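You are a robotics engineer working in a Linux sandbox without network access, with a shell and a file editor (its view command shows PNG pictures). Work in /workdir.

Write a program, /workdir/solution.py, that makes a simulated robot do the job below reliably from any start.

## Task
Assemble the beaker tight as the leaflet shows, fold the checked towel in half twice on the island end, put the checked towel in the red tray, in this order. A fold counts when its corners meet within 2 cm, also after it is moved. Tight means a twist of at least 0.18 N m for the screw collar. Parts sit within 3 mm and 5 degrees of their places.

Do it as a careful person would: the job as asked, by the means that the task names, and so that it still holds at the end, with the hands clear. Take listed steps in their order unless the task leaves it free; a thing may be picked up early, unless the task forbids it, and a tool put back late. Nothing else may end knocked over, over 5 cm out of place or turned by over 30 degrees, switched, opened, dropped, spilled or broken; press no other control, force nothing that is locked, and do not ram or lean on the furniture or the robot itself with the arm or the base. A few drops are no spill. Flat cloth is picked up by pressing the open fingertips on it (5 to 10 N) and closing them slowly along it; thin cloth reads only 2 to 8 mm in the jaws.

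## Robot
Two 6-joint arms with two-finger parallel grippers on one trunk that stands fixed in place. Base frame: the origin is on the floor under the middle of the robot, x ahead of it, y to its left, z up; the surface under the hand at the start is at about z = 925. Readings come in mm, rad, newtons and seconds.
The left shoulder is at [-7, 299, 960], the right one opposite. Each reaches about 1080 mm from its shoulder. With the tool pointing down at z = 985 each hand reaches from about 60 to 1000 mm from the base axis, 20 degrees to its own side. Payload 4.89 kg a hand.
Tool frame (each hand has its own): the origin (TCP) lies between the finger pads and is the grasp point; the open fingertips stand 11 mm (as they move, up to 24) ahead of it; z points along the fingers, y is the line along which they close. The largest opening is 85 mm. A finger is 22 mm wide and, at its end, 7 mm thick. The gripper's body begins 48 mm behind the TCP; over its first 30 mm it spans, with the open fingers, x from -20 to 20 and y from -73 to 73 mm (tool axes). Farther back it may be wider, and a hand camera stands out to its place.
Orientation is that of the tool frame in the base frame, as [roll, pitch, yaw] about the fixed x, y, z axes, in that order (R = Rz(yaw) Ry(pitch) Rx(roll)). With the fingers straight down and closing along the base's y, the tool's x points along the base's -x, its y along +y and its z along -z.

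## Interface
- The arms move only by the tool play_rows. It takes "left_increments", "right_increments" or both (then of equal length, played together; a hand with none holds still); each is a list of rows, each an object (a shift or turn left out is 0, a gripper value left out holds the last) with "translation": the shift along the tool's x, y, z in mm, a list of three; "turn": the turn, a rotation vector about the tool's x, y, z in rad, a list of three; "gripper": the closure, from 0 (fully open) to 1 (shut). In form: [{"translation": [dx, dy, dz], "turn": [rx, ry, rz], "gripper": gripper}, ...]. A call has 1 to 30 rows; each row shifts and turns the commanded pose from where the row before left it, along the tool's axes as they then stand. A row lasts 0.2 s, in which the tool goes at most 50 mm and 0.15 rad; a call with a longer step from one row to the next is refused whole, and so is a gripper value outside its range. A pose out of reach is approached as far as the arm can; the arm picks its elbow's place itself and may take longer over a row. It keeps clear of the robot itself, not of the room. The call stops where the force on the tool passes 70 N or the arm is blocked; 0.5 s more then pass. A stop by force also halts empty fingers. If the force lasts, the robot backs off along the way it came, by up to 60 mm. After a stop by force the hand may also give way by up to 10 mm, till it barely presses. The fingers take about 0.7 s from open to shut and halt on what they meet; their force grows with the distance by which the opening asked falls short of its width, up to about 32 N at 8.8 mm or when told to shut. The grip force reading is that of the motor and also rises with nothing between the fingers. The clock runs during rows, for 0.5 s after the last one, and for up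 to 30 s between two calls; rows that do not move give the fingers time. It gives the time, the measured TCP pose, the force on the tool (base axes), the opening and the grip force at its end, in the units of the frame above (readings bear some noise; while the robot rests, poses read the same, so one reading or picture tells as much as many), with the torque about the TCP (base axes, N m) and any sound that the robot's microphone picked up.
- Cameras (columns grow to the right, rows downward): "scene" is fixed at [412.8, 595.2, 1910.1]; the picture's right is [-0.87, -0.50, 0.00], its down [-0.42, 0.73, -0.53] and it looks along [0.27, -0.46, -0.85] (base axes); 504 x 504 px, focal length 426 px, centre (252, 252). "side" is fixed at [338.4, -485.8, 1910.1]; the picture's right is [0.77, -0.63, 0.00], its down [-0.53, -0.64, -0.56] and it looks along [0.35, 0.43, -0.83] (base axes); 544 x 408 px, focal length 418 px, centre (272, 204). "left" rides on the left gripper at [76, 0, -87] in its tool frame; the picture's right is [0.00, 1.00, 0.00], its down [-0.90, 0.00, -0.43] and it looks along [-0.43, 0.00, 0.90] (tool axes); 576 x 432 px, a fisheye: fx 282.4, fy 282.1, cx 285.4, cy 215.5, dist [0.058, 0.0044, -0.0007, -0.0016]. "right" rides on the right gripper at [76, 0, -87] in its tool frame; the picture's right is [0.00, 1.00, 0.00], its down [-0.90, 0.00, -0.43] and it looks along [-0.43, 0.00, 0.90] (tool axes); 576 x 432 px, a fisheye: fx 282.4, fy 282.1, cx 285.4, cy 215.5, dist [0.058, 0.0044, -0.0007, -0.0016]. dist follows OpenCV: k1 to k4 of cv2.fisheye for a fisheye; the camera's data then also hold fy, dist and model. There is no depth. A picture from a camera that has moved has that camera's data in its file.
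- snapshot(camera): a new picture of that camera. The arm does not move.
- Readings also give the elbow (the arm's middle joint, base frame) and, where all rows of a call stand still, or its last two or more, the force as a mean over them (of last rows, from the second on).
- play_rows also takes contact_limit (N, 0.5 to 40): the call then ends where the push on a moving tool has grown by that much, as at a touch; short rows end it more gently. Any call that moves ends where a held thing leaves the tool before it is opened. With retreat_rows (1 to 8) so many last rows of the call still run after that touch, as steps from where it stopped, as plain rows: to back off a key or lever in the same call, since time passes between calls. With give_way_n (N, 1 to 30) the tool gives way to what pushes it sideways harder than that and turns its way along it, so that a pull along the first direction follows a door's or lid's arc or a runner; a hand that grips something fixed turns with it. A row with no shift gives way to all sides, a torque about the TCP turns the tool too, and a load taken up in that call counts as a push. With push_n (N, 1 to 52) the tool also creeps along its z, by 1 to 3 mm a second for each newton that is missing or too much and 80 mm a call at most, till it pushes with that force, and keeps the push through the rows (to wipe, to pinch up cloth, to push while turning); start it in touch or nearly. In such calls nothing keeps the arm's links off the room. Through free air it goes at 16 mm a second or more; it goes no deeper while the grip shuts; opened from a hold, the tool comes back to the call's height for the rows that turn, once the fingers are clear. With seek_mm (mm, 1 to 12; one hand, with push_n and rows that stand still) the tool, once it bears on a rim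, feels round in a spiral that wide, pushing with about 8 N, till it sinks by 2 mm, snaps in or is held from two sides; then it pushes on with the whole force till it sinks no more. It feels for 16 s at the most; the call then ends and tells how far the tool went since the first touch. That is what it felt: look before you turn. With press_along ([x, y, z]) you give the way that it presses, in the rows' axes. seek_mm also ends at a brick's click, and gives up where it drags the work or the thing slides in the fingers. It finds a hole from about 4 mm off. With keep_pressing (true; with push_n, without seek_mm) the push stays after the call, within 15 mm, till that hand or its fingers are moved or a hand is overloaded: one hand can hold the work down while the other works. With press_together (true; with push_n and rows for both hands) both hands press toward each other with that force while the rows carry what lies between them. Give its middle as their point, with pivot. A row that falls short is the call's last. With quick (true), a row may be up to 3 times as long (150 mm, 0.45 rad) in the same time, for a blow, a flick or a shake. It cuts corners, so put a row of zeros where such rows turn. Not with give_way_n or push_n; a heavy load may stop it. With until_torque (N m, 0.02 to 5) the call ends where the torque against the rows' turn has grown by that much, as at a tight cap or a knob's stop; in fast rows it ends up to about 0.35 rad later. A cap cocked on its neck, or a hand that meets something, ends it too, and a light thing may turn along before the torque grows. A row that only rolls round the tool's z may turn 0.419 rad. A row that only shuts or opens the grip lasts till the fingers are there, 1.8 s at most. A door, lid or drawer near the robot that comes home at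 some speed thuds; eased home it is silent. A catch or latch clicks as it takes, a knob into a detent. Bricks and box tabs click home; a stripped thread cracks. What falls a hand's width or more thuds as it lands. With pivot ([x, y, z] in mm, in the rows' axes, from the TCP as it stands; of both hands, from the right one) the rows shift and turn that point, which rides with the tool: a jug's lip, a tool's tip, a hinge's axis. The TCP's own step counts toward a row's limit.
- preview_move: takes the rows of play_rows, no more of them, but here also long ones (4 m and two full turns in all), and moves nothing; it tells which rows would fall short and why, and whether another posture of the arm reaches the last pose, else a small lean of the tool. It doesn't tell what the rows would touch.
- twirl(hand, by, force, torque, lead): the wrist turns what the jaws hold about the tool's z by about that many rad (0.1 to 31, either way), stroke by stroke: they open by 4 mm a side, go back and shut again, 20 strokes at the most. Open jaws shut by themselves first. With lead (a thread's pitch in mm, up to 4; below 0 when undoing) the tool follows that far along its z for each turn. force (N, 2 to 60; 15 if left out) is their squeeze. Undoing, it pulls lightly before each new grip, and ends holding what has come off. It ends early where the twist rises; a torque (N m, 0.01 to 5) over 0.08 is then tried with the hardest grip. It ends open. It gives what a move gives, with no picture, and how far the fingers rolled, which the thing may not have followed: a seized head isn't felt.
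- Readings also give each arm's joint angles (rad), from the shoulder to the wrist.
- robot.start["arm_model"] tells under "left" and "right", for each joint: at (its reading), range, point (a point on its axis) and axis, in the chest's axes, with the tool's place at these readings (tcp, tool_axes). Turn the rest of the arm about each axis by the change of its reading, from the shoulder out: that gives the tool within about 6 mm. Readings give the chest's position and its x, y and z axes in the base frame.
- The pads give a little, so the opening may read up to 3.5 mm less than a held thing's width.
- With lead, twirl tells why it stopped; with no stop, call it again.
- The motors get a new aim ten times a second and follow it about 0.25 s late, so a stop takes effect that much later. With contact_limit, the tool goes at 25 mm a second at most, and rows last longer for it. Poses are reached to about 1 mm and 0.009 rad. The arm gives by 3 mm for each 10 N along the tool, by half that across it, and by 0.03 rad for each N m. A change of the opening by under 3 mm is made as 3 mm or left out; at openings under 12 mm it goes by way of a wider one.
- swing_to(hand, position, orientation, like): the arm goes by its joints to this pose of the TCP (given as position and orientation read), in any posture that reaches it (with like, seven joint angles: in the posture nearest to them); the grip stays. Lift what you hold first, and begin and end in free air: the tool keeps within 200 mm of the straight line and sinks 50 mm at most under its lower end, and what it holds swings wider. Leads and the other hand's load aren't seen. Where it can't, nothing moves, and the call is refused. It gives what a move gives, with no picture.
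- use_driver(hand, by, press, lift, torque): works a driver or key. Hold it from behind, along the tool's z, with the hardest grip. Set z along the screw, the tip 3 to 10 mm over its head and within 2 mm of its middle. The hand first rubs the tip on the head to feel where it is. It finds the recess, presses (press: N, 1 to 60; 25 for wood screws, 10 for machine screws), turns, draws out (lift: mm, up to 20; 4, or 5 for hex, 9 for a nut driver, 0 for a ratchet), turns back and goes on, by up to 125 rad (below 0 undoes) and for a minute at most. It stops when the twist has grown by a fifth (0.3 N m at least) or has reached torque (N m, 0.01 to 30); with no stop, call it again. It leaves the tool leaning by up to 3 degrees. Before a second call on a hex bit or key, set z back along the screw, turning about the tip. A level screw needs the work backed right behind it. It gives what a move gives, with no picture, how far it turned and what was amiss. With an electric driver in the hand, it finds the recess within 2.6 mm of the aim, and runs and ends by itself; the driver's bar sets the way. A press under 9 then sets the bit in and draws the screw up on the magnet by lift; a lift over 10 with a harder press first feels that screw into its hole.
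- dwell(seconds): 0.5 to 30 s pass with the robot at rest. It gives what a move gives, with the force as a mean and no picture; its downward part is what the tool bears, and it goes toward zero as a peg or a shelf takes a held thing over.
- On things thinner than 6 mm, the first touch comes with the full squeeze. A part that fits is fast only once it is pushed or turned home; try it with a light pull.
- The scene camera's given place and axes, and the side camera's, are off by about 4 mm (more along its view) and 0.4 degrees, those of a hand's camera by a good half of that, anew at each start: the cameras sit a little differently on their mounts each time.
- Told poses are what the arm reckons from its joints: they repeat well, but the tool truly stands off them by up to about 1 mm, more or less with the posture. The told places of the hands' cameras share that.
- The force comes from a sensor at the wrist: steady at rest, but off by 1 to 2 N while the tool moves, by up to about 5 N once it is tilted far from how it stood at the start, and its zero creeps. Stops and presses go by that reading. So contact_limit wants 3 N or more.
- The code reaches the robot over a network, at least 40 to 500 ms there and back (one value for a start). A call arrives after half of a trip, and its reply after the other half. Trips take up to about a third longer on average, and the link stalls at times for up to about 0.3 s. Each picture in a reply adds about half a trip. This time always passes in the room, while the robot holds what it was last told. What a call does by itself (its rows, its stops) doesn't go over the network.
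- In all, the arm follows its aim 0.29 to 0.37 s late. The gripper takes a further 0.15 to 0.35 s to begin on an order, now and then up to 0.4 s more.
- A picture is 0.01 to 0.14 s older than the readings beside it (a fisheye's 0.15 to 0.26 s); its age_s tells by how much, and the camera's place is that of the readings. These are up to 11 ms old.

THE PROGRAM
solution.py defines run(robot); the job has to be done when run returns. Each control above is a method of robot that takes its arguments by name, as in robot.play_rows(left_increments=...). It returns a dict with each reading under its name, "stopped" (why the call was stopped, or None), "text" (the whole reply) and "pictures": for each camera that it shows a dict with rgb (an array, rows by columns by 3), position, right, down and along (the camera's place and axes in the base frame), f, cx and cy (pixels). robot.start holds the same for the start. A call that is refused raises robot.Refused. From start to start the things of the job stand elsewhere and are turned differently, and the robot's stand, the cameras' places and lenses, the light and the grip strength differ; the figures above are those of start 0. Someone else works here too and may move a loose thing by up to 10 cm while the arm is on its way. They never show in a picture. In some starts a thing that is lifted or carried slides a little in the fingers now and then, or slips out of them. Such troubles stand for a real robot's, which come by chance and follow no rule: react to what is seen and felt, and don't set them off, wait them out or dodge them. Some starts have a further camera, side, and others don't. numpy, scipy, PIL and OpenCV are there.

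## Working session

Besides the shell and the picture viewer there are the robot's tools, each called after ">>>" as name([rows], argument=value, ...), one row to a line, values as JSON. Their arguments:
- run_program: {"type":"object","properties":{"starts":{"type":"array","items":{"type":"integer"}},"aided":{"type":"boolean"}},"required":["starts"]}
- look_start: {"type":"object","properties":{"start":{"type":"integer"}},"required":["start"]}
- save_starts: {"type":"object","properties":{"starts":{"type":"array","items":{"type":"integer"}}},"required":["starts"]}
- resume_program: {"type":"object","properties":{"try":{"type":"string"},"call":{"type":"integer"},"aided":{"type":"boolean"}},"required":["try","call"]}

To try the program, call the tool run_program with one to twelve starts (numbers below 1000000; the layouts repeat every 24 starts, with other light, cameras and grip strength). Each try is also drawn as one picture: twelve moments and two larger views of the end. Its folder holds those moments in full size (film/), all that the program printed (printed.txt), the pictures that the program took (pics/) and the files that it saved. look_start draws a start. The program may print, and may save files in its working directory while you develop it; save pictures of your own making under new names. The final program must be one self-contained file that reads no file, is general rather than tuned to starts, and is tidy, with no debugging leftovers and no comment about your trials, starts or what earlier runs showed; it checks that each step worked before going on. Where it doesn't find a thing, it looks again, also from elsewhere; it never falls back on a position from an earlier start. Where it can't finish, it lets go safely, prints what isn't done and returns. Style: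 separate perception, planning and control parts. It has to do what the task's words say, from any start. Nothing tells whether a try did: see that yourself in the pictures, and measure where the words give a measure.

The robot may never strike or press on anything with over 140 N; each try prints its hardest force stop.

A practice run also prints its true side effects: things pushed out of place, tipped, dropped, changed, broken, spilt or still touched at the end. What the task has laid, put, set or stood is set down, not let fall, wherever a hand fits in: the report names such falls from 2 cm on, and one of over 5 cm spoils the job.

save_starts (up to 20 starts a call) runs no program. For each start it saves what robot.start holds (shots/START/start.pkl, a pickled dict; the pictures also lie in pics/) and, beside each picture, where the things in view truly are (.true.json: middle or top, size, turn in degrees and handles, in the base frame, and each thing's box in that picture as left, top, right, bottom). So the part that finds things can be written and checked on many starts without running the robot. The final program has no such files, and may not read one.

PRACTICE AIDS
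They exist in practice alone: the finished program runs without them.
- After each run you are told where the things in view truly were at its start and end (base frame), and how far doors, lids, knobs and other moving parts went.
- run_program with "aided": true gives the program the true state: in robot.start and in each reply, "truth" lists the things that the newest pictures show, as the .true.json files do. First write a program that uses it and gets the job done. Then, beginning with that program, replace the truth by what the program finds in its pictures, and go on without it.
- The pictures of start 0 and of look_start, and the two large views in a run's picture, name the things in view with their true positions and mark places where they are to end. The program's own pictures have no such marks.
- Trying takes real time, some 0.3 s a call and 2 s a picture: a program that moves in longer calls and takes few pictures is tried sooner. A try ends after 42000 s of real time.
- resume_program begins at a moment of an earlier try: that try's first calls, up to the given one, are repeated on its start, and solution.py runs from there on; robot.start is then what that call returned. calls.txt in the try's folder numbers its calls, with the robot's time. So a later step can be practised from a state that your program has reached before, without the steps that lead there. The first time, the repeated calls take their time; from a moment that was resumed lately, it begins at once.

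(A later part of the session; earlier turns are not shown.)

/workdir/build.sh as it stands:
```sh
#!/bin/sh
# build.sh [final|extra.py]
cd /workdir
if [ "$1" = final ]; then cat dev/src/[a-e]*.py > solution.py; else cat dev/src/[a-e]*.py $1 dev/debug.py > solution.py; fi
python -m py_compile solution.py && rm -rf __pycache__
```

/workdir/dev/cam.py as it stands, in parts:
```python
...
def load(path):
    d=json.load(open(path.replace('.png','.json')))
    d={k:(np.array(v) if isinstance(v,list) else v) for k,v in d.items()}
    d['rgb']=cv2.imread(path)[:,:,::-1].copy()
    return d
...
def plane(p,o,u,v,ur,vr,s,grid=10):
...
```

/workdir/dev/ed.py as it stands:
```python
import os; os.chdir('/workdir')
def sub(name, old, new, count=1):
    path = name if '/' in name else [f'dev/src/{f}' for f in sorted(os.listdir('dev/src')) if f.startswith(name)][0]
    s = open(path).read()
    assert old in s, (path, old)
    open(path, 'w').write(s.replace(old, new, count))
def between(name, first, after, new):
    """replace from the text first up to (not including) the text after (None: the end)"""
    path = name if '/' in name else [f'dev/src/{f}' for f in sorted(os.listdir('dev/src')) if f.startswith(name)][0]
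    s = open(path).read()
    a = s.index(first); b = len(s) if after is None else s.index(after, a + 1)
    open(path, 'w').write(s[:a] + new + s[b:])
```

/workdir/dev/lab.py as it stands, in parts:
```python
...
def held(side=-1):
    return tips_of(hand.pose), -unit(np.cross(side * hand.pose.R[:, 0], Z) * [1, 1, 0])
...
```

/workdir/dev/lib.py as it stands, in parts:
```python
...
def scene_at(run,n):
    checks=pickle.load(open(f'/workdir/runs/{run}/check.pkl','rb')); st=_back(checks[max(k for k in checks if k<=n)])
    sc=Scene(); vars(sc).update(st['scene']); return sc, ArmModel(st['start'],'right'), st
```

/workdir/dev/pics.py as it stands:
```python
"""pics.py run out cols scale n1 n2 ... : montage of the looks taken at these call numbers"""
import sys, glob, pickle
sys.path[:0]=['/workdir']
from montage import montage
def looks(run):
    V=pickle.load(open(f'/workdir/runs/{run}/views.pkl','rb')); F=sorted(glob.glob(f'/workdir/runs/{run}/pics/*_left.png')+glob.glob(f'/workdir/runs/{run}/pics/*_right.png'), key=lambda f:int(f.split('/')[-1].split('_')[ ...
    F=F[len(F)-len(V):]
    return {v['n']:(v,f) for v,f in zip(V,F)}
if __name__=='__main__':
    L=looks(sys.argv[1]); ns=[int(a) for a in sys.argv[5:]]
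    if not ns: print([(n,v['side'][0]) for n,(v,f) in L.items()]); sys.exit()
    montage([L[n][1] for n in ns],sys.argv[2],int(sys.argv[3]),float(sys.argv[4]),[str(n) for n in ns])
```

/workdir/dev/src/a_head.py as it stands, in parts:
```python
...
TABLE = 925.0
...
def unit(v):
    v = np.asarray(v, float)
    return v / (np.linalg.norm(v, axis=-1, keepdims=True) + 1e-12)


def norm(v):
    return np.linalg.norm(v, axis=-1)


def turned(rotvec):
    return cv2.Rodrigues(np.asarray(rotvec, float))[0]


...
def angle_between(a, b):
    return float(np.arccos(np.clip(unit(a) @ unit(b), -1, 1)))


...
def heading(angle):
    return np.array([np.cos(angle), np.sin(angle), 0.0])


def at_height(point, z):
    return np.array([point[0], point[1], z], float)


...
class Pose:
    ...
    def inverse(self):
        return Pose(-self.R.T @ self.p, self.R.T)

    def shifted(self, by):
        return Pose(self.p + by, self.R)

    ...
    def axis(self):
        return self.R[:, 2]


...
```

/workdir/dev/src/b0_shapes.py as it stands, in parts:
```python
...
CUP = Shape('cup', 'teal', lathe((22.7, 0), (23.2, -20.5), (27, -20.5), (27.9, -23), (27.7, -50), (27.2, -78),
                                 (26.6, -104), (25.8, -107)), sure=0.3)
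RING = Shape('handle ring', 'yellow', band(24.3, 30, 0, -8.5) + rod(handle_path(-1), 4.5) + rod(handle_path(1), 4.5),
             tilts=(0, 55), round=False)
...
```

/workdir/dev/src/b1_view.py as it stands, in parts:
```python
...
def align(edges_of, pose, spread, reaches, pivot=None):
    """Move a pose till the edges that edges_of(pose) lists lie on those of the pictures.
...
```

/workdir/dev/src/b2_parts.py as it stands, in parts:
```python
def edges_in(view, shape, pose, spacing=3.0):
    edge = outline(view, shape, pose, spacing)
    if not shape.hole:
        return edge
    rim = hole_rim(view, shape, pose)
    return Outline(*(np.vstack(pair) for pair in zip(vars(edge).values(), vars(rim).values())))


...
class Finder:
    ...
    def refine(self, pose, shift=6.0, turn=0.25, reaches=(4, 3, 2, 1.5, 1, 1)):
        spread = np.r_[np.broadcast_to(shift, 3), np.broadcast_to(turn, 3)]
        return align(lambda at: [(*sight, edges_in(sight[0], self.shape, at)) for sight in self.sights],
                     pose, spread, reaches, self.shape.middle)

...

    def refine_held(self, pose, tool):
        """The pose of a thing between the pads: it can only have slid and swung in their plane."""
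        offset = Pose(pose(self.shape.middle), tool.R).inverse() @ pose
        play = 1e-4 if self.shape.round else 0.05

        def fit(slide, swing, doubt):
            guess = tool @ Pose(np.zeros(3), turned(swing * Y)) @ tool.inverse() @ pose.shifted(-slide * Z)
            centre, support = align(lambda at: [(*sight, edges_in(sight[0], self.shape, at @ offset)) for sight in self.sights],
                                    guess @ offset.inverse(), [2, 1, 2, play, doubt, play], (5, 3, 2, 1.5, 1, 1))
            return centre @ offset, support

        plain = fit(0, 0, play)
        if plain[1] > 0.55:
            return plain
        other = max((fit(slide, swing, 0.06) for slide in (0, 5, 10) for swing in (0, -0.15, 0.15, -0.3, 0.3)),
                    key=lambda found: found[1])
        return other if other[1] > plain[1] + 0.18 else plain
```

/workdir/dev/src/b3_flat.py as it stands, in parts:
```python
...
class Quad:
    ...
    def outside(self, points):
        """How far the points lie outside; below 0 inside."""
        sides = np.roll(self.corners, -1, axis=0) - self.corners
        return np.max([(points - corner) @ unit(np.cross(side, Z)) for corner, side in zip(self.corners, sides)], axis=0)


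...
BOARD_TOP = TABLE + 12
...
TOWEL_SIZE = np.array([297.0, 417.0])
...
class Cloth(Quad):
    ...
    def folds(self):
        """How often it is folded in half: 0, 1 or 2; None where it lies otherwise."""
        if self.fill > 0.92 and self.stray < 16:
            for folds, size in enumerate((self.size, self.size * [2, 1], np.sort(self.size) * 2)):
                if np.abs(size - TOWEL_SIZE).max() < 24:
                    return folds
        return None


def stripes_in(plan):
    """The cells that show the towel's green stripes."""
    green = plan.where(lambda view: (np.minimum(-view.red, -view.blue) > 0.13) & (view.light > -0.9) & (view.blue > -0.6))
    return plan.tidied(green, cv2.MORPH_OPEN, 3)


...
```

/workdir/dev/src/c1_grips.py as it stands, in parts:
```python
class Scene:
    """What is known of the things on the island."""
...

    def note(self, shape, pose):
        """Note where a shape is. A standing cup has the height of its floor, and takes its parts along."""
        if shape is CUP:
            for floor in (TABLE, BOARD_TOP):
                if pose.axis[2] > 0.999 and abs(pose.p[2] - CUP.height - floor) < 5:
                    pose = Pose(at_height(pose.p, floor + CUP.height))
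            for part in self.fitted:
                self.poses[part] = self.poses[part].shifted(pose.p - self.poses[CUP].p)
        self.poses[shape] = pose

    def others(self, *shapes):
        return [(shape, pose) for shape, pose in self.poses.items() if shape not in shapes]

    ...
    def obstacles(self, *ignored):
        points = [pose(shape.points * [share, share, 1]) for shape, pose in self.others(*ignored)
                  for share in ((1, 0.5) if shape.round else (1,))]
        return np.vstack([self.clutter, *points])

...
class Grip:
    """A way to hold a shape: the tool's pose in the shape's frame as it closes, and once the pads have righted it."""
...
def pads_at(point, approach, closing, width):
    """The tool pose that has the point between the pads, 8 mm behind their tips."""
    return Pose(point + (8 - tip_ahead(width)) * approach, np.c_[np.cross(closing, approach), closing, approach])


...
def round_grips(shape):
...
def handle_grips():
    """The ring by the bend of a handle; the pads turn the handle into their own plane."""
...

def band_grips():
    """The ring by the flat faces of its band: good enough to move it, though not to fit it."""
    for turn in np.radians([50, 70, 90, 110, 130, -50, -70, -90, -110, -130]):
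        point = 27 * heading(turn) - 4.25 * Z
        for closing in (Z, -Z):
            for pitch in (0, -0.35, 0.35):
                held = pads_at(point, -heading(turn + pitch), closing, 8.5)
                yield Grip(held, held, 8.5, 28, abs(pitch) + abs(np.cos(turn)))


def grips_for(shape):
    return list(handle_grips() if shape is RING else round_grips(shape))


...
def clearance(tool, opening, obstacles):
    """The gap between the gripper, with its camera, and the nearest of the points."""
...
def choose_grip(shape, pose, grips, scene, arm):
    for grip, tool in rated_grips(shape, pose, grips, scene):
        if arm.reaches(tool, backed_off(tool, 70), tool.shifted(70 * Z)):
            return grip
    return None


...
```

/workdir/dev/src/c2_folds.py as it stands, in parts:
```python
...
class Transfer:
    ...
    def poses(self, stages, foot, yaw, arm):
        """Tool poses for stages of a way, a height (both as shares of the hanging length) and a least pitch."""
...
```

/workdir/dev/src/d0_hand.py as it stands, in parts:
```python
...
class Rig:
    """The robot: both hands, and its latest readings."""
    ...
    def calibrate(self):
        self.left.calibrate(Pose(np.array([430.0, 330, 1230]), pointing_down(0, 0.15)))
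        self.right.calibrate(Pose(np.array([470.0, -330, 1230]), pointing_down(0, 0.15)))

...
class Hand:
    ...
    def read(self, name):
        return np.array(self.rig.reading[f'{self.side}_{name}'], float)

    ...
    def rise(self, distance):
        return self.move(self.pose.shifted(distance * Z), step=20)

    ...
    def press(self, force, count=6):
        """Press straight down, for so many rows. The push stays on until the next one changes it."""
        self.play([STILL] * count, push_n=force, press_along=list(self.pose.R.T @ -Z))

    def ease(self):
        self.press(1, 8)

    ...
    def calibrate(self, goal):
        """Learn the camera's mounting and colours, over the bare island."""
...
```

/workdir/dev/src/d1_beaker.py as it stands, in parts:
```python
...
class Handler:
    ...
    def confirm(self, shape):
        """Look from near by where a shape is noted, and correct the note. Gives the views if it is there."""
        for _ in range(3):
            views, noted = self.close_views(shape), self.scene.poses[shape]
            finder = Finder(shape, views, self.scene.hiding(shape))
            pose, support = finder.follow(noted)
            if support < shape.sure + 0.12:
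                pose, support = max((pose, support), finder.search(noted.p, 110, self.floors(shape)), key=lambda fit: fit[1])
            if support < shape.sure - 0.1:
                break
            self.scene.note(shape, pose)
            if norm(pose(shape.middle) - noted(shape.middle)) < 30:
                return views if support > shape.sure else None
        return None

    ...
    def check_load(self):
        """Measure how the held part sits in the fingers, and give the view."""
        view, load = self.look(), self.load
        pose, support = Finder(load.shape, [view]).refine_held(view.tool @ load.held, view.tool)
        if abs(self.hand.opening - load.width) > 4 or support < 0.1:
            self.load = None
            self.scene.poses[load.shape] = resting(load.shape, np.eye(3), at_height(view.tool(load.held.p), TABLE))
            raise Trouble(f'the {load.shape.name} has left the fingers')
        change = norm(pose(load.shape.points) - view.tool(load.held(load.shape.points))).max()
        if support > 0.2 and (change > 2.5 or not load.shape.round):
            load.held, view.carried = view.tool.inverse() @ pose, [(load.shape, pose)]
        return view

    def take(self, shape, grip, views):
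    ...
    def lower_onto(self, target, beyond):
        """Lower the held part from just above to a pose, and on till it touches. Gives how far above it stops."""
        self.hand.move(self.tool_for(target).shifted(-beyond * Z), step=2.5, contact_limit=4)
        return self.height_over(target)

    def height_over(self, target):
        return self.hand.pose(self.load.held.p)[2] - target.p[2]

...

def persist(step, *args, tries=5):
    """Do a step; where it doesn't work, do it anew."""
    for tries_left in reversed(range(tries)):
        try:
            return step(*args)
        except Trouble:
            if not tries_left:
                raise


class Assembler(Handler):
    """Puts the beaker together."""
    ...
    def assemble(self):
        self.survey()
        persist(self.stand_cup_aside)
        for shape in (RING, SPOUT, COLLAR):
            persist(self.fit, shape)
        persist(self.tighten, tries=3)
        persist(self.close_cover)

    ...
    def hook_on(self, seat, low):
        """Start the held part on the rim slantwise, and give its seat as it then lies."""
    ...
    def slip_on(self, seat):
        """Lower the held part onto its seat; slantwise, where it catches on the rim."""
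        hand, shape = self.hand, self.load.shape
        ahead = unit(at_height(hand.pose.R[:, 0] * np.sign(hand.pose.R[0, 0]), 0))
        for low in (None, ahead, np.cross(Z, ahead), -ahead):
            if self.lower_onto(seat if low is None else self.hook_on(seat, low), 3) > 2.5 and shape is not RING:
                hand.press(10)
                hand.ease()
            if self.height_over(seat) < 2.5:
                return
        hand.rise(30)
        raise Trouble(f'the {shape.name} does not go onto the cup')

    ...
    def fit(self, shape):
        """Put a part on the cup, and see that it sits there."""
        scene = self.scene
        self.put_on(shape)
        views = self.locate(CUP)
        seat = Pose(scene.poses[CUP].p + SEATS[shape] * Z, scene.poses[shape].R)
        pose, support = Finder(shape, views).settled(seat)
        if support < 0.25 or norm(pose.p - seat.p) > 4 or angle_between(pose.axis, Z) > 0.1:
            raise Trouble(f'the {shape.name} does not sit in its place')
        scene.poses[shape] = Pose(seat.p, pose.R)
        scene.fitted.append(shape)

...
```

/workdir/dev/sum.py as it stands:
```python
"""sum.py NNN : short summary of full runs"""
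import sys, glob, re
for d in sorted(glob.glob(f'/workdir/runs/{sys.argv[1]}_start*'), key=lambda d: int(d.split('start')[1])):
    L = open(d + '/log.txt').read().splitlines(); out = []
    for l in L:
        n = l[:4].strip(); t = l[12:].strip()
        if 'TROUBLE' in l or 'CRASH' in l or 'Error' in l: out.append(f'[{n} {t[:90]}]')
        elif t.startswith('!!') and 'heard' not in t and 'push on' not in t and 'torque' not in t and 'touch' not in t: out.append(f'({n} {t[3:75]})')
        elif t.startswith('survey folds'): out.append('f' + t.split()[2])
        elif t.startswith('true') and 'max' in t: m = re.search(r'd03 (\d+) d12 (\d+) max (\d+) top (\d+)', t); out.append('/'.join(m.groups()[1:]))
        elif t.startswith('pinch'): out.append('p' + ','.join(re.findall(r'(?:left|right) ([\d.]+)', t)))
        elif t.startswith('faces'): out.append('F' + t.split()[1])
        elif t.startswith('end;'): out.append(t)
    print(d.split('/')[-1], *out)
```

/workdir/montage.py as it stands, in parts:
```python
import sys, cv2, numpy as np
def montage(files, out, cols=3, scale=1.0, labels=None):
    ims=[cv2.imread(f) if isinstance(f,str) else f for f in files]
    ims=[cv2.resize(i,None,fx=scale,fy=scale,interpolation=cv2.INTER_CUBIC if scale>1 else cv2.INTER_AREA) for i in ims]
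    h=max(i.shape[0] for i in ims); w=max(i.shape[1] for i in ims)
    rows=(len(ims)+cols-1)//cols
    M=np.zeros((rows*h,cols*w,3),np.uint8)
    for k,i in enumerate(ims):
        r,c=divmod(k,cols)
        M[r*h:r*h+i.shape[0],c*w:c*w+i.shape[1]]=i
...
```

```bash
cd /workdir; grep -v "^ *File\|^    \|Traceback\|^$" runs/038_start11/log.txt | sed -n 8,22p | cut -c1-150; python - <<'E'
import sys; sys.path[:0]=['dev']
from ed import *
between('b2', '    def refine_held', None, '''    def refine_held(self, pose, tool):
        """The pose of a thing between the pads: it can only have slid down and swung in their plane."""
        across = tool.R[:, 1]
        down = unit(across[2] * across - Z)
        offset = Pose(pose(self.shape.middle), np.c_[np.cross(across, down), across, down]).inverse() @ pose
        spread = [0.1, 0.3, 4, 1e-4, 0.02, 1e-4] if self.shape.round else [2, 1, 2, 0.05, 0.05, 0.05]

        def fit(slide, swing):
            guess = tool @ Pose(np.zeros(3), turned(swing * Y)) @ tool.inverse() @ pose.shifted(slide * down)
            centre, support = align(lambda at: [(*sight, edges_in(sight[0], self.shape, at @ offset)) for sight in self.sights],
                                    guess @ offset.inverse(), spread, (4, 3, 2, 1.5, 1, 1))
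            return centre @ offset, support

        plain = max((fit(slide, 0) for slide in (0, 4, 8, 12)), key=lambda found: found[1])
        if plain[1] > 0.55:
            return plain
        swung = max((fit(slide, swing) for slide in (0, 5, 10) for swing in (-0.08, 0.08, -0.18, 0.18, -0.3, 0.3)),
                    key=lambda found: found[1])
        return swung if swung[1] > plain[1] + 0.15 else plain

''')
sub('d1', '''        if support > 0.2 and (change > 2.5 or not load.shape.round):
''', '''        if support > 0.2 and (change > 2.5 or not load.shape.round):
            if load.shape.round and angle_between(pose.axis, view.tool.R @ load.held.axis) < 0.04:
                pose = Pose(pose(load.shape.middle), view.tool.R @ load.held.R) @ Pose(-load.shape.middle)
''')
between('d1', '''            if self.lower_onto(seat if low is None''', "        hand.rise(30)", '''            if self.lower_onto(seat if low is None else self.hook_on(seat, low), 3) > 2.5:
                if shape is not RING:
                    hand.press(10)
                    hand.ease()
                if self.height_over(seat) > 2.5:
                    self.check_load()
            if self.height_over(seat) < 4:
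                return
''')
sub('d1', '''            if support < shape.sure - 0.1:
                break
            self.scene.note(shape, pose)
''', '''            if shape is CUP and pose.axis[2] > 0.999:
                pose, support = finder.refine(self.scene.standing(pose), [3, 3, 0.1], 1e-4, (3, 2, 1, 1))
            if support < shape.sure - 0.1:
                break
            self.scene.note(shape, pose)
''')
between('c1', '    def note(', '    def others(', '''    def standing(self, cup):
        """The pose of an upright cup, set to the height of what it stands on."""
        return Pose(at_height(cup.p, CUP.height + (BOARD_TOP if self.board.outside(cup.p) < 0 else TABLE)))

    def note(self, shape, pose):
        """Note where a shape is. The cup takes its parts along."""
        if shape is CUP:
            pose = self.standing(pose) if pose.axis[2] > 0.999 else pose
            for part in self.fitted:
                self.poses[part] = self.poses[part].shifted(pose.p - self.poses[CUP].p)
        self.poses[shape] = pose

''')
sub('d1', "if support < 0.25 or norm(pose.p - seat.p) > 4 or angle_between(pose.axis, Z) > 0.1:", "if support < 0.25 or norm(pose.p - seat.p) > 4.5 or angle_between(pose.axis, Z) > 0.1:")
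sub('d1', "tries=5):", "tries=7):")
sub('c1', '''def band_grips():''', '''def girth_grips():
    """The ring across its band, between the handles."""
    for turn in np.radians([90, 70, 110, -90, -70, -110]):
        for pitch in (0, -0.2, 0.2, -0.4, 0.4, -0.6, 0.6):
            tool = pads_at(-3 * Z, turned(pitch * heading(turn)) @ -Z, heading(turn), 60)
            for spare in (20, 12):
                yield Grip(tool, tool, 60, 60 + spare, 2.5 + 1.5 * abs(pitch) + abs(np.cos(turn)) + 0.4 * (spare < 20))


def band_grips():''')
sub('c1', "return list(handle_grips() if shape is RING else round_grips(shape))", "return [*handle_grips(), *girth_grips()] if shape is RING else list(round_grips(shape))")
between('b3', '        if self.fill > 0.92', 'def stripes_in', '''        if self.fill > 0.92 and self.stray < 16:
            for folds, size in enumerate((self.size, self.size * [2, 1], np.sort(self.size) * 2)):
                if np.all(size < TOWEL_SIZE + 24) and np.all(size > TOWEL_SIZE - (24, 24, 46)[folds]):
                    return folds
        return None


''')
E
cat > dev/t14.py <<'E'
exec(open('/workdir/dev/lib.py').read())
for run in sorted(glob.glob('/workdir/runs/054_*')+glob.glob('/workdir/runs/020_*')):
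    run=run.split('/')[-1]; sc,arm,_=scene_at(run,20); sc.poses.pop(CUP,None); pose=sc.poses[RING]
    g=choose_grip(RING,pose,grips_for(RING),sc,arm); print(run,pose.p,g and (g.width,g.opening,round(g.cost,2),np.degrees(angle_between((pose@g.tool).axis,-Z)).round(), round(clearance(pose@g.tool,g.opening,sc.obstacles(RING)),1)))
E
python dev/t14.py
```

```text
  24   48.9   follow cup [ 709.3 -280.4 1042.9] tilt 0 0.52 err [ 0.3 -0.4 -0.6] truetilt 0
  29   57.1   support cup 0.45 err [ 0.2 -0.6  0.1] truetilt 0
  37   68.6   held cup 0.22 moved [ 0.3 -0.1  0.9] [-0.  0.  0.] err [-0.1  0.1 -1.4] truetilt 0
  37   68.6 take cup opening 54.70 lean 0.09
  38   68.6   !! stopped in row 4 (right hand): the held thing left the tool; the commanded pose is now the
  38   70.7 TROUBLE in stand_cup_aside a move was stopped: stopped in row 4 (right hand): the held thing left the tool; the commanded pose is now the 
  40   71.8   held cup 0.01 moved [-0.2 -0.1 -0. ] [ 0. -0.  0.] err [-36.8 -31.8  62.7] truetilt 0
  40   71.8 TROUBLE in stand_cup_aside the cup has left the fingers
  46   82.2   follow cup [ 682.1 -300.  1031.9] tilt 0 0.00 err [-28.9 -24.  -11.6] truetilt 0
  46   82.2   search cup [ 711.7 -275.6 1042.5] tilt 0 0.44 err [ 0.7  0.4 -1. ] truetilt 0
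  52   93.8   follow cup [ 711.6 -276.  1042.6] tilt 0 0.47 err [ 0.6  0.  -0.9] truetilt 0
  57  102.8   support cup 0.45 err [-0.1  0.5  0.2] truetilt 0
  65  114.3   held cup 0.22 moved [ 0.1 -0.6  0.2] [-0.  0. -0.] err [-0.3  0.  -0.8] truetilt 0
  65  114.3 take cup opening 55.20 lean 0.36
  68  120.2   held cup 0.47 moved [-0.7 -0.8  1.1] [-0.  0.  0.] err [-0.4  0.1 -1.7] truetilt 0
020_start1 [ 884.29 -336.42  997.12] (9, 24, np.float64(0.0), np.float64(0.0), np.float64(14.9))
020_start12 [ 800.3  -207.36  967.75] (9, 24, np.float64(0.4), np.float64(59.0), np.float64(23.2))
020_start2 [ 823.77 -272.74  984.78] (9, 24, np.float64(0.0), np.float64(7.0), np.float64(19.1))
020_start7 [ 909.92 -286.93  966.9 ] (9, 24, np.float64(1.25), np.float64(53.0), np.float64(15.4))
054_start10 [ 911.87 -354.24  982.54] (9, 24, np.float64(0.0), np.float64(7.0), np.float64(10.3))
054_start11 [ 876.03 -289.64  988.32] (9, 24, np.float64(0.0), np.float64(1.0), np.float64(53.1))
054_start13 [ 876.43 -203.49  981.89] (9, 24, np.float64(0.0), np.float64(7.0), np.float64(16.6))
054_start3 [ 937.99 -304.61  983.  ] (60, 80, np.float64(3.1), np.float64(15.0), np.float64(25.5))
054_start4 [ 888.98 -361.62  980.28] (9, 24, np.float64(0.5), np.float64(7.0), np.float64(29.6))
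054_start5 [ 906.47 -477.64  987.09] (60, 80, np.float64(2.8), np.float64(4.0), np.float64(11.8))
054_start6 [ 861.88 -330.29  980.54] (9, 24, np.float64(0.0), np.float64(7.0), np.float64(20.1))
054_start8 [ 898.6  -166.34  954.37] None
```

```bash
cd /workdir; cat > dev/xb.py <<'E'

def run(robot):
    """beaker only"""
    rig, scene = Rig(robot), Scene()
    rig.calibrate()
    Assembler(rig.right, scene).assemble()
E
./build.sh dev/xb.py
```

```text
(no output)
```

>>> run_program(starts=[3,5,4,10,11,9], aided=true)

```text
start 3: the program ran to its end; ended at 630 s after 348 calls; force stops 0; side effects: none; picture: runs/055_start3/film.png
truly, at the start (base frame, mm): beaker cup middle [692.0, -198.0, 990.0], turned -141.0 degrees; handle ring middle [934.0, -303.0, 958.0], turned -25.0 degrees; spout middle [805.0, -150.0, 957.0], turned 168.0 degrees; screw collar middle [685.0, -284.0, 948.0], turned -92.0 degrees; spout cover middle [763.0, -283.0, 959.0], turned 178.0 degrees; checked towel middle [821.0, 110.0, 926.0], its own corners [[670.0, 313.0, 926.0], [673.0, -98.0, 926.0], [973.0, -95.0, 926.0], [967.0, 316.0, 926.0]], 100% lying open; island end top [740.0, -13.0, 925.0], turned -90.0 degrees; tray top [805.0, 442.0, 929.0], turned -91.0 degrees
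truly, at the end (base frame, mm): beaker cup middle [523.0, -347.0, 978.0], turned -129.0 degrees; handle ring middle [523.0, -347.0, 993.0], turned 2.0 degrees; spout middle [523.0, -347.0, 1044.0], turned 168.0 degrees; screw collar middle [523.0, -347.0, 1030.0], turned 67.0 degrees; spout cover middle [523.0, -347.0, 1056.0], turned 173.0 degrees; checked towel middle [821.0, 110.0, 926.0], its own corners [[670.0, 313.0, 926.0], [673.0, -98.0, 926.0], [973.0, -95.0, 926.0], [967.0, 316.0, 926.0]], 100% lying open; island end top [740.0, -13.0, 925.0], turned -90.0 degrees; tray top [805.0, 442.0, 929.0], turned -91.0 degrees; orange t-shirt middle [761.0, -489.0, 955.0], its own corners (two of the hem, then the upper outer ends) [[729.0, -500.0, 934.0], [755.0, -507.0, 926.0], [819.0, -575.0, 926.0], [734.0, -389.0, 927.0]], the middle of its top edge [805.0, -472.0, 927.0], 21% lying open; drying board middle [792.0, -233.0, 957.0], turned -92.0 degrees

start 5: the program ran to its end; ended at 535 s after 287 calls; force stops 0; side effects: none; picture: runs/055_start5/film.png
truly, at the start (base frame, mm): beaker cup middle [600.0, -352.0, 990.0], turned 93.0 degrees; handle ring middle [904.0, -478.0, 958.0], turned -176.0 degrees; spout middle [759.0, -401.0, 957.0], turned -135.0 degrees; screw collar middle [612.0, -454.0, 948.0], turned 146.0 degrees; spout cover middle [733.0, -537.0, 959.0], turned 4.0 degrees; checked towel middle [779.0, -86.0, 926.0], its own corners [[618.0, 110.0, 926.0], [641.0, -301.0, 926.0], [940.0, -284.0, 926.0], [916.0, 127.0, 926.0]], 100% lying open; island end top [690.0, -212.0, 925.0], turned -90.0 degrees; tray top [720.0, 247.0, 929.0], turned -91.0 degrees
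truly, at the end (base frame, mm): beaker cup middle [489.0, -549.0, 978.0], turned 94.0 degrees; handle ring middle [489.0, -549.0, 993.0], turned -179.0 degrees; spout middle [489.0, -549.0, 1044.0], turned -134.0 degrees; screw collar middle [489.0, -549.0, 1030.0], turned -58.0 degrees; spout cover middle [489.0, -549.0, 1056.0], turned -18.0 degrees; checked towel middle [779.0, -86.0, 926.0], its own corners [[618.0, 110.0, 926.0], [641.0, -301.0, 926.0], [940.0, -284.0, 926.0], [916.0, 127.0, 926.0]], 100% lying open; island end top [690.0, -212.0, 925.0], turned -90.0 degrees; tray top [720.0, 247.0, 929.0], turned -91.0 degrees; orange t-shirt middle [711.0, -689.0, 955.0], its own corners (two of the hem, then the upper outer ends) [[679.0, -700.0, 934.0], [705.0, -707.0, 926.0], [769.0, -775.0, 926.0], [684.0, -589.0, 927.0]], the middle of its top edge [755.0, -672.0, 927.0], 21% lying open; drying board middle [750.0, -433.0, 957.0], turned -90.0 degrees; red tray middle [720.0, 247.0, 942.0], turned -91.0 degrees

start 4: the program ran to its end; ended at 1181 s after 517 calls; force stops 0; side effects: none; picture: runs/055_start4/film.png
truly, at the start (base frame, mm): beaker cup middle [638.0, -254.0, 990.0], turned 75.0 degrees; handle ring middle [885.0, -362.0, 958.0], turned -5.0 degrees; spout middle [751.0, -206.0, 957.0], turned 46.0 degrees; screw collar middle [625.0, -342.0, 948.0], turned 136.0 degrees; spout cover middle [748.0, -347.0, 959.0], turned -147.0 degrees; checked towel middle [737.0, 69.0, 926.0], its own corners [[602.0, 284.0, 926.0], [573.0, -127.0, 926.0], [872.0, -148.0, 926.0], [899.0, 263.0, 926.0]], 100% lying open; island end top [690.0, -62.0, 925.0], turned -90.0 degrees; tray top [709.0, 400.0, 929.0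], turned -98.0 degrees
truly, at the end (base frame, mm): beaker cup middle [506.0, -378.0, 978.0], turned 70.0 degrees; handle ring middle [442.0, -364.0, 951.0], turned -128.0 degrees; spout middle [751.0, -206.0, 957.0], turned 46.0 degrees; screw collar middle [625.0, -342.0, 948.0], turned 136.0 degrees; spout cover middle [748.0, -347.0, 959.0], turned -147.0 degrees; checked towel middle [737.0, 69.0, 926.0], its own corners [[602.0, 284.0, 926.0], [573.0, -127.0, 926.0], [872.0, -148.0, 926.0], [899.0, 263.0, 926.0]], 100% lying open; island end top [690.0, -62.0, 925.0], turned -90.0 degrees; tray top [709.0, 400.0, 929.0], turned -98.0 degrees; orange t-shirt middle [711.0, -539.0, 955.0], its own corners (two of the hem, then the upper outer ends) [[679.0, -550.0, 934.0], [705.0, -557.0, 926.0], [769.0, -625.0, 926.0], [684.0, -439.0, 927.0]], the middle of its top edge [755.0, -522.0, 927.0], 21% lying open; red tray middle [709.0, 400.0, 942.0], turned -98.0 degrees; drying board middle [757.0, -269.0, 957.0], turned -94.0 degrees
<run_path>.Trouble: the handle ring is not to be found

start 10: the program ran to its end; ended at 504 s after 293 calls; force stops 0; side effects: none; picture: runs/055_start10/film.png
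truly, at the start (base frame, mm): beaker cup middle [734.0, -408.0, 990.0], turned 115.0 degrees; handle ring middle [908.0, -355.0, 958.0], turned -156.0 degrees; spout middle [750.0, -325.0, 957.0], turned -4.0 degrees; screw collar middle [612.0, -415.0, 948.0], turned 87.0 degrees; spout cover middle [582.0, -520.0, 955.0], turned -68.0 degrees; checked towel middle [750.0, -87.0, 926.0], its own corners [[601.0, 117.0, 926.0], [600.0, -294.0, 926.0], [900.0, -294.0, 926.0], [898.0, 117.0, 926.0]], 100% lying open; island end top [690.0, -212.0, 925.0], turned -90.0 degrees; tray top [623.0, 261.0, 929.0], turned -86.0 degrees; drying board middle [750.0, -433.0, 957.0], turned -90.0 degrees; orange t-shirt middle [711.0, -689.0, 955.0], its own corners (two of the hem, then the upper outer ends) [[679.0, -700.0, 934.0], [705.0, -707.0, 926.0], [769.0, -775.0, 926.0], [684.0, -589.0, 927.0]], the middle of its top edge [755.0, -672.0, 927.0], 21% lying open; red tray middle [623.0, 261.0, 942.0], turned -86.0 degrees
truly, at the end (base frame, mm): beaker cup middle [471.0, -613.0, 978.0], turned 113.0 degrees; handle ring middle [471.0, -614.0, 993.0], turned -2.0 degrees; spout middle [471.0, -613.0, 1044.0], turned -9.0 degrees; screw collar middle [471.0, -613.0, 1030.0], turned -108.0 degrees; spout cover middle [471.0, -613.0, 1056.0], turned -47.0 degrees; checked towel middle [750.0, -87.0, 926.0], its own corners [[601.0, 117.0, 926.0], [600.0, -294.0, 926.0], [900.0, -294.0, 926.0], [898.0, 117.0, 926.0]], 100% lying open; island end top [690.0, -212.0, 925.0], turned -90.0 degrees; tray top [623.0, 261.0, 929.0], turned -86.0 degrees; orange t-shirt middle [711.0, -689.0, 955.0], its own corners (two of the hem, then the upper outer ends) [[679.0,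 -700.0, 934.0], [705.0, -707.0, 926.0], [769.0, -775.0, 926.0], [684.0, -589.0, 927.0]], the middle of its top edge [755.0, -672.0, 927.0], 21% lying open; red tray middle [623.0, 261.0, 942.0], turned -86.0 degrees; drying board middle [750.0, -433.0, 957.0], turned -90.0 degrees

start 11: the program ran to its end; ended at 495 s after 271 calls; force stops 0; side effects: none; picture: runs/055_start11/film.png
truly, at the start (base frame, mm): beaker cup middle [709.0, -280.0, 990.0], turned -162.0 degrees; handle ring middle [875.0, -290.0, 964.0], turned 109.0 degrees; spout middle [801.0, -417.0, 957.0], turned -172.0 degrees; screw collar middle [609.0, -366.0, 948.0], turned -18.0 degrees; spout cover middle [612.0, -276.0, 959.0], turned -163.0 degrees; checked towel middle [716.0, 29.0, 926.0], its own corners [[569.0, 235.0, 926.0], [564.0, -176.0, 926.0], [863.0, -180.0, 926.0], [867.0, 232.0, 926.0]], 99% lying open; island end top [690.0, -113.0, 925.0], turned -90.0 degrees; tray top [682.0, 350.0, 929.0], turned -86.0 degrees
truly, at the end (base frame, mm): beaker cup middle [476.0, -464.0, 978.0], turned -178.0 degrees; handle ring middle [477.0, -464.0, 993.0], turned -13.0 degrees; spout middle [476.0, -463.0, 1044.0], turned 171.0 degrees; screw collar middle [476.0, -464.0, 1030.0], turned 103.0 degrees; spout cover middle [476.0, -464.0, 1056.0], turned -163.0 degrees; checked towel middle [716.0, 29.0, 926.0], its own corners [[569.0, 235.0, 926.0], [564.0, -176.0, 926.0], [863.0, -180.0, 926.0], [867.0, 232.0, 926.0]], 99% lying open; island end top [690.0, -113.0, 925.0], turned -90.0 degrees; tray top [682.0, 350.0, 929.0], turned -86.0 degrees; orange t-shirt middle [711.0, -589.0, 955.0], its own corners (two of the hem, then the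 upper outer ends) [[679.0, -600.0, 934.0], [705.0, -607.0, 926.0], [769.0, -675.0, 926.0], [684.0, -489.0, 927.0]], the middle of its top edge [755.0, -572.0, 927.0], 21% lying open; drying board middle [739.0, -344.0, 957.0], turned -90.0 degrees; red tray middle [682.0, 350.0, 942.0], turned -86.0 degrees

start 9: the program ran to its end; ended at 672 s after 363 calls; force stops 0; side effects: du cup on the floor; picture: runs/055_start9/film.png
truly, at the start (base frame, mm): beaker cup middle [603.0, -184.0, 990.0], turned 162.0 degrees; handle ring middle [796.0, -356.0, 949.0], turned 12.0 degrees; spout middle [603.0, -383.0, 957.0], turned -59.0 degrees; screw collar middle [596.0, -299.0, 948.0], turned -18.0 degrees; spout cover middle [807.0, -214.0, 959.0], turned -42.0 degrees; checked towel middle [696.0, 77.0, 926.0], its own corners [[550.0, 284.0, 926.0], [543.0, -128.0, 926.0], [843.0, -132.0, 926.0], [847.0, 279.0, 926.0]], 100% lying open; island end top [640.0, -62.0, 925.0], turned -90.0 degrees; tray top [675.0, 408.0, 929.0], turned -96.0 degrees
truly, at the end (base frame, mm): beaker cup middle [-554.0, 932.0, 28.0], turned -86.0 degrees; handle ring middle [797.0, -356.0, 949.0], turned 12.0 degrees; spout middle [604.0, -383.0, 957.0], turned -59.0 degrees; screw collar middle [596.0, -299.0, 948.0], turned -18.0 degrees; spout cover middle [807.0, -214.0, 959.0], turned -42.0 degrees; checked towel middle [696.0, 77.0, 926.0], its own corners [[550.0, 284.0, 926.0], [543.0, -128.0, 926.0], [843.0, -132.0, 926.0], [847.0, 279.0, 926.0]], 100% lying open; island end top [640.0, -62.0, 925.0], turned -90.0 degrees; tray top [675.0, 408.0, 929.0], turned -96.0 degrees; orange t-shirt middle [661.0, -539.0, 955.0], its own corners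 (two of the hem, then the upper outer ends) [[629.0, -550.0, 934.0], [655.0, -557.0, 926.0], [719.0, -625.0, 926.0], [634.0, -439.0, 927.0]], the middle of its top edge [705.0, -522.0, 927.0], 21% lying open; drying board middle [680.0, -277.0, 957.0], turned -91.0 degrees; red tray middle [675.0, 408.0, 942.0], turned -96.0 degrees
<run_path>.Trouble: the cup is not to be found
```

```bash
cd /workdir && python dev/sum.py 055 && wc -l dev/src/*.py && ls runs | tail -20
```

```text
055_start3 [31 TROUBLE in take the fingers have missed the cup] [298 TROUBLE in close_cover the cover does not snap on] end; real s 613.78
055_start4 [87 TROUBLE in fit the handle ring has left the fingers] [163 TROUBLE in fit the handle ring is not to be found] [239 TROUBLE in fit the handle ring is not to be found] [273 TROUBLE in fit a move was stopped: stopped in row 5 (right hand): the held thing left the ] [355 TROUBLE in fit the handle ring is not to be found] [436 TROUBLE in fit the handle ring is not to be found] [517 TROUBLE in fit the handle ring is not to be found] [517 CRASH] end; real s 1233.45
055_start5 [95 TROUBLE in take the fingers have missed the spout] end; real s 548.89
055_start9 (38 stopped in row 8 (right hand): the held thing left the tool; the command) [38 TROUBLE in stand_cup_aside a move was stopped: stopped in row 8 (right hand): the held thi] [40 TROUBLE in stand_cup_aside the cup has left the fingers] [68 TROUBLE in stand_cup_aside a move was stopped: stopped in row 13 (right hand): the held th] [141 TROUBLE in stand_cup_aside the cup is not to be found] [215 TROUBLE in stand_cup_aside the cup is not to be found] [289 TROUBLE in stand_cup_aside the cup is not to be found] [363 TROUBLE in stand_cup_aside the cup is not to be found] [363 CRASH] end; real s 624.21
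055_start10 [31 TROUBLE in take the fingers have missed the cup] [96 TROUBLE in fit the cup keeps moving] end; real s 493.54
055_start11 end; real s 514.18
   84 dev/src/a_head.py
   92 dev/src/b0_shapes.py
  205 dev/src/b1_view.py
  129 dev/src/b2_parts.py
  184 dev/src/b3_flat.py
   51 dev/src/c0_arm.py
  212 dev/src/c1_grips.py
  116 dev/src/c2_folds.py
  145 dev/src/d0_hand.py
  350 dev/src/d1_beaker.py
  272 dev/src/d2_towel.py
   26 dev/src/e_job.py
 1866 total
049_start0
050_start0
051_start0
052_start0
053_start11
053_start13
054_start10
054_start11
054_start13
054_start3
054_start4
054_start5
054_start6
054_start8
055_start10
055_start11
055_start3
055_start4
055_start5
055_start9
```

```bash
cd /workdir && grep -v "^ *File\|^    \|Traceback" runs/055_start4/log.txt | cut -c1-220 | head -150
```

```text
  17   28.9   search handle ring [ 889.2 -361.4  979.9] tilt 7 0.77 err [ 1.1  0.8 -5. ] truetilt 6
  17   28.9   search cup [ 637.  -253.9 1041.6] tilt 0 0.58 err [-1.   0.1 -1.9] truetilt 0
  17   28.9   search screw collar [ 624.3 -342.1  954.7] tilt 0 0.79 err [-0.7 -0.1 -4. ] truetilt 0
  17   28.9   search post [ 862.3 -274.9  985.7] tilt 0 0.86 
  17   28.9   search spout [ 750.7 -204.7  973.1] tilt 0 0.86 err [-0.3  1.3 -3.9] truetilt 0
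  17   28.9   search cover [ 748.7 -346.5  976.4] tilt 0 0.77 err [ 0.7  0.5 -4.6] truetilt 0
  17   28.9 == CHECK survey 
  24   55.1   follow cup [ 637.8 -254.  1041.5] tilt 0 0.49 err [-0.2 -0.  -2. ] truetilt 0
  29   63.9   support cup 0.43 err [-0.6  0.1 -1.1] truetilt 0
  37   77.0   held cup 0.36 moved [0.  0.8 0.1] [-0.   0.7 -0. ] err [-0.7  1.  -1.3] truetilt 0
  37   77.0 take cup opening 54.00 lean 0.21
  40   82.5   held cup 0.48 moved [-0.   0.9  1.7] [-0.  -0.2 -0. ] err [-0.1  0.1 -2.9] truetilt 0
  44   90.1   lowered -1.36
  46   93.8 == CHECK stand_cup_aside 
  52  105.5   follow handle ring [ 888.  -360.7  981.4] tilt 7 0.79 err [-0.2  1.3 -3.4] truetilt 6
  57  115.8   support handle ring 0.54 err [-0.1  1.4 -3.2] truetilt 6
  65  127.9   held handle ring 0.33 moved [-0.2 -0.1 -0.2] [ 0.3 -0.   0.3] err [-0.   0.6 -1.8] truetilt 6
  65  127.9 take handle ring opening 8.70 lean 6.31
  68  136.3   held handle ring 0.31 moved [-0.6  0.1  0.4] [ 0.3  0.2 -0.1] err [ 0.5  0.5 -2.1] truetilt 0
  68  136.3   support cup 0.69 err [-0.  -0.5  0.5] truetilt 0
  71  141.6   held handle ring 0.26 moved [ 1.8  0.  -0.3] [0.1 1.9 0. ] err [-0.5  0.3  0.2] truetilt 3
  71  141.6   support cup 0.42 err [-0.3 -0.3  0.5] truetilt 0
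  75  149.0   lowered 21.79
  77  150.2   held handle ring 0.24 moved [-0.1 -0.  -0.1] [-0.2  0.1 -0. ] err [-0.6  0.2 -0.5] truetilt 1
  85  166.4   lowered 15.70
  87  167.7   held handle ring 0.01 moved [-0.1 -0.1 -0.1] [ 0.2  0.1 -0.5] err [ -0.9   0.2 -11.7] truetilt 11
  87  167.7 TROUBLE in fit the handle ring has left the fingers
  95  188.8   follow handle ring [ 486.  -373.1  975.7] tilt 0 0.01 err [ -33.8    2.9 -136.3] truetilt 9
  95  188.8   search handle ring None 0.00 
 104  205.2   search handle ring None 0.00 
 114  225.9   search handle ring [ 708.7 -485.7  971.6] tilt 51 0.04 err [ -55.1 -210.8 -228.3] truetilt 9
 123  246.2   search handle ring None 0.00 
 133  267.2   search handle ring None 0.00 
 143  289.2   search handle ring None 0.00 
 153  310.0   search handle ring [ 735.9 -444.9  953.1] tilt 60 0.08 err [ 124.  -272.  -238.3] truetilt 1
 163  332.0   search handle ring None 0.00 
 163  332.0 TROUBLE in fit the handle ring is not to be found
 171  355.1   follow handle ring [ 484.4 -376.1  971. ] tilt 3 0.02 err [ -34.4   -0.1 -136. ] truetilt 1
 171  355.1   search handle ring [ 499.4 -346.9 1000.5] tilt 7 0.01 err [ -18.8   26.3 -106.3] truetilt 1
 180  372.3   search handle ring None 0.00 
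 190  393.0   search handle ring [ 737.7 -439.2  972.6] tilt 54 0.05 err [ -30.2 -169.1 -220.1] truetilt 1
 199  413.3   search handle ring None 0.00 
 209  434.2   search handle ring None 0.00 
 219  456.2   search handle ring None 0.00 
 229  477.0   search handle ring [ 722.8 -486.2  981.8] tilt 54 0.07 err [ 112.9 -308.6 -211. ] truetilt 1
 239  498.9   search handle ring None 0.00 
 239  498.9 TROUBLE in fit the handle ring is not to be found
 247  521.5   follow handle ring [ 486.5 -376.6  970.8] tilt 1 0.01 err [ -33.2   -0.3 -135.2] truetilt 2
 247  521.5   search handle ring [ 501.4 -342.7  985.3] tilt 4 0.02 err [ -17.3   32.1 -120.7] truetilt 2
 256  538.9   search handle ring None 0.00 
 266  559.6   search handle ring [ 746.1 -458.4  970.2] tilt 54 0.05 err [ -10.1 -178.1 -219.6] truetilt 4
 273  574.5   !! stopped in row 5 (right hand): the held thing left the tool; the commanded pose is now the heard: thud
 273  576.9 TROUBLE in fit a move was stopped: stopped in row 5 (right hand): the held thing left the tool; the commanded pose is now the measured one
 281  597.3   follow handle ring [ 479.9 -384.   973.4] tilt 3 0.06 err [ 39.  -19.   -4.5] truetilt 180
 281  597.3   search handle ring [ 451.4 -373.4  952.6] tilt 53 0.19 err [ -7.5   4.1 -14.5] truetilt 180
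 290  615.8   search handle ring [ 435.  -358.5  950.3] tilt 46 0.28 err [  8.3  -6.4 -19.6] truetilt 180
 300  639.8   search handle ring [ 467.  -345.4  970.3] tilt 6 0.21 err [27.1 20.2 -7.6] truetilt 180
 309  661.1   search handle ring [ 433.2 -357.7  948.9] tilt 53 0.28 err [  8.9  -6.  -18.3] truetilt 180
 319  685.4   search handle ring [ 435.3 -360.3  945.3] tilt 52 0.39 err [ 10.5  -8.7 -22.5] truetilt 180
 326  707.6   follow handle ring [ 436.4 -360.3  942.1] tilt 44 0.29 err [  9.9  -6.7 -28.5] truetilt 180
 326  707.6   search handle ring [ 432.6 -358.1  952.7] tilt 52 0.22 err [  8.2  -6.1 -14.8] truetilt 180
 335  728.9   search handle ring [ 433.9 -372.8  949.3] tilt 52 0.28 err [  6.6   6.5 -18.3] truetilt 180
 345  752.9   search handle ring [ 444.7 -352.6  949.7] tilt 57 0.29 err [ -2.2 -10.6 -16.2] truetilt 180
 355  777.3   search handle ring [ 444.7 -378.8  954.1] tilt 56 0.22 err [ -4.2   6.4 -12.2] truetilt 180
 355  777.3 TROUBLE in fit the handle ring is not to be found
 363  801.0   follow handle ring [ 436.9 -360.1  940.7] tilt 43 0.27 err [  9.7  -7.1 -30.1] truetilt 180
 363  801.0   search handle ring [ 431.9 -357.2  955.1] tilt 55 0.20 err [  7.7  -6.1 -11.6] truetilt 180
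 372  821.2   search handle ring [ 432.8 -358.5  948.8] tilt 53 0.30 err [  8.8  -6.2 -18.6] truetilt 180
 382  845.2   search handle ring [ 466.6 -345.6  971.3] tilt 7 0.22 err [27.6 19.4 -6.5] truetilt 180
 391  866.5   search handle ring [ 433.1 -358.4  948. ] tilt 52 0.30 err [  9.4  -5.5 -19.4] truetilt 180
 401  890.8   search handle ring [ 435.8 -358.6  947.5] tilt 51 0.40 err [  9.1  -9.  -20.5] truetilt 180
 407  909.2   follow handle ring [ 438.  -356.6  943.5] tilt 48 0.26 err [  8.5  -8.1 -25.7] truetilt 180
 407  909.2   search handle ring [ 435.5 -353.3  954. ] tilt 54 0.20 err [  9.3  -4.2 -13.1] truetilt 180
 416  930.5   search handle ring [ 474.  -340.8  955.9] tilt 53 0.20 err [ 52.2  15.4 -11.3] truetilt 180
 426  954.3   search handle ring [ 440.8 -351.9  948. ] tilt 61 0.29 err [  1.4 -11.3 -16.3] truetilt 180
 436  978.5   search handle ring [ 440.4 -379.1  952.5] tilt 56 0.22 err [  1.9   7.  -13.6] truetilt 180
 436  978.5 TROUBLE in fit the handle ring is not to be found
 444 1002.7   follow handle ring [ 438.  -357.   942.8] tilt 46 0.28 err [  8.   -8.2 -27. ] truetilt 180
 444 1002.7   search handle ring [ 431.5 -356.7  955.5] tilt 55 0.17 err [  7.3  -5.7 -11.1] truetilt 180
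 453 1022.8   search handle ring [ 432.6 -357.6  949.1] tilt 53 0.31 err [  8.6  -5.5 -18. ] truetilt 180
 463 1046.7   search handle ring [ 466.7 -345.6  970.4] tilt 6 0.22 err [27.2 19.8 -7.5] truetilt 180
 472 1067.8   search handle ring [ 432.5 -357.6  949.1] tilt 54 0.30 err [  8.8  -5.4 -17.9] truetilt 180
 482 1092.0   search handle ring [ 435.7 -358.9  946.5] tilt 54 0.39 err [  9.9  -9.4 -20.5] truetilt 180
 488 1110.3   follow handle ring [ 438.3 -357.6  940.5] tilt 45 0.27 err [  8.7  -8.2 -29.5] truetilt 180
 488 1110.3   search handle ring [ 431.9 -357.   954.1] tilt 54 0.18 err [  7.2  -6.2 -12.9] truetilt 180
 497 1131.4   search handle ring [ 435.6 -374.7  950.3] tilt 51 0.24 err [  3.3   8.  -17.6] truetilt 180
 507 1155.5   search handle ring [ 441.4 -353.5  947.9] tilt 57 0.29 err [  0.2 -12.1 -17.7] truetilt 180
 517 1180.0   search handle ring [ 440.1 -379.8  952.4] tilt 58 0.22 err [  2.    6.6 -13.1] truetilt 180
 517 1180.0 TROUBLE in fit the handle ring is not to be found
 517 1180.0 CRASH
<run_path>.Trouble: the handle ring is not to be found
 517 1180.0 end; real s 1233.45
```

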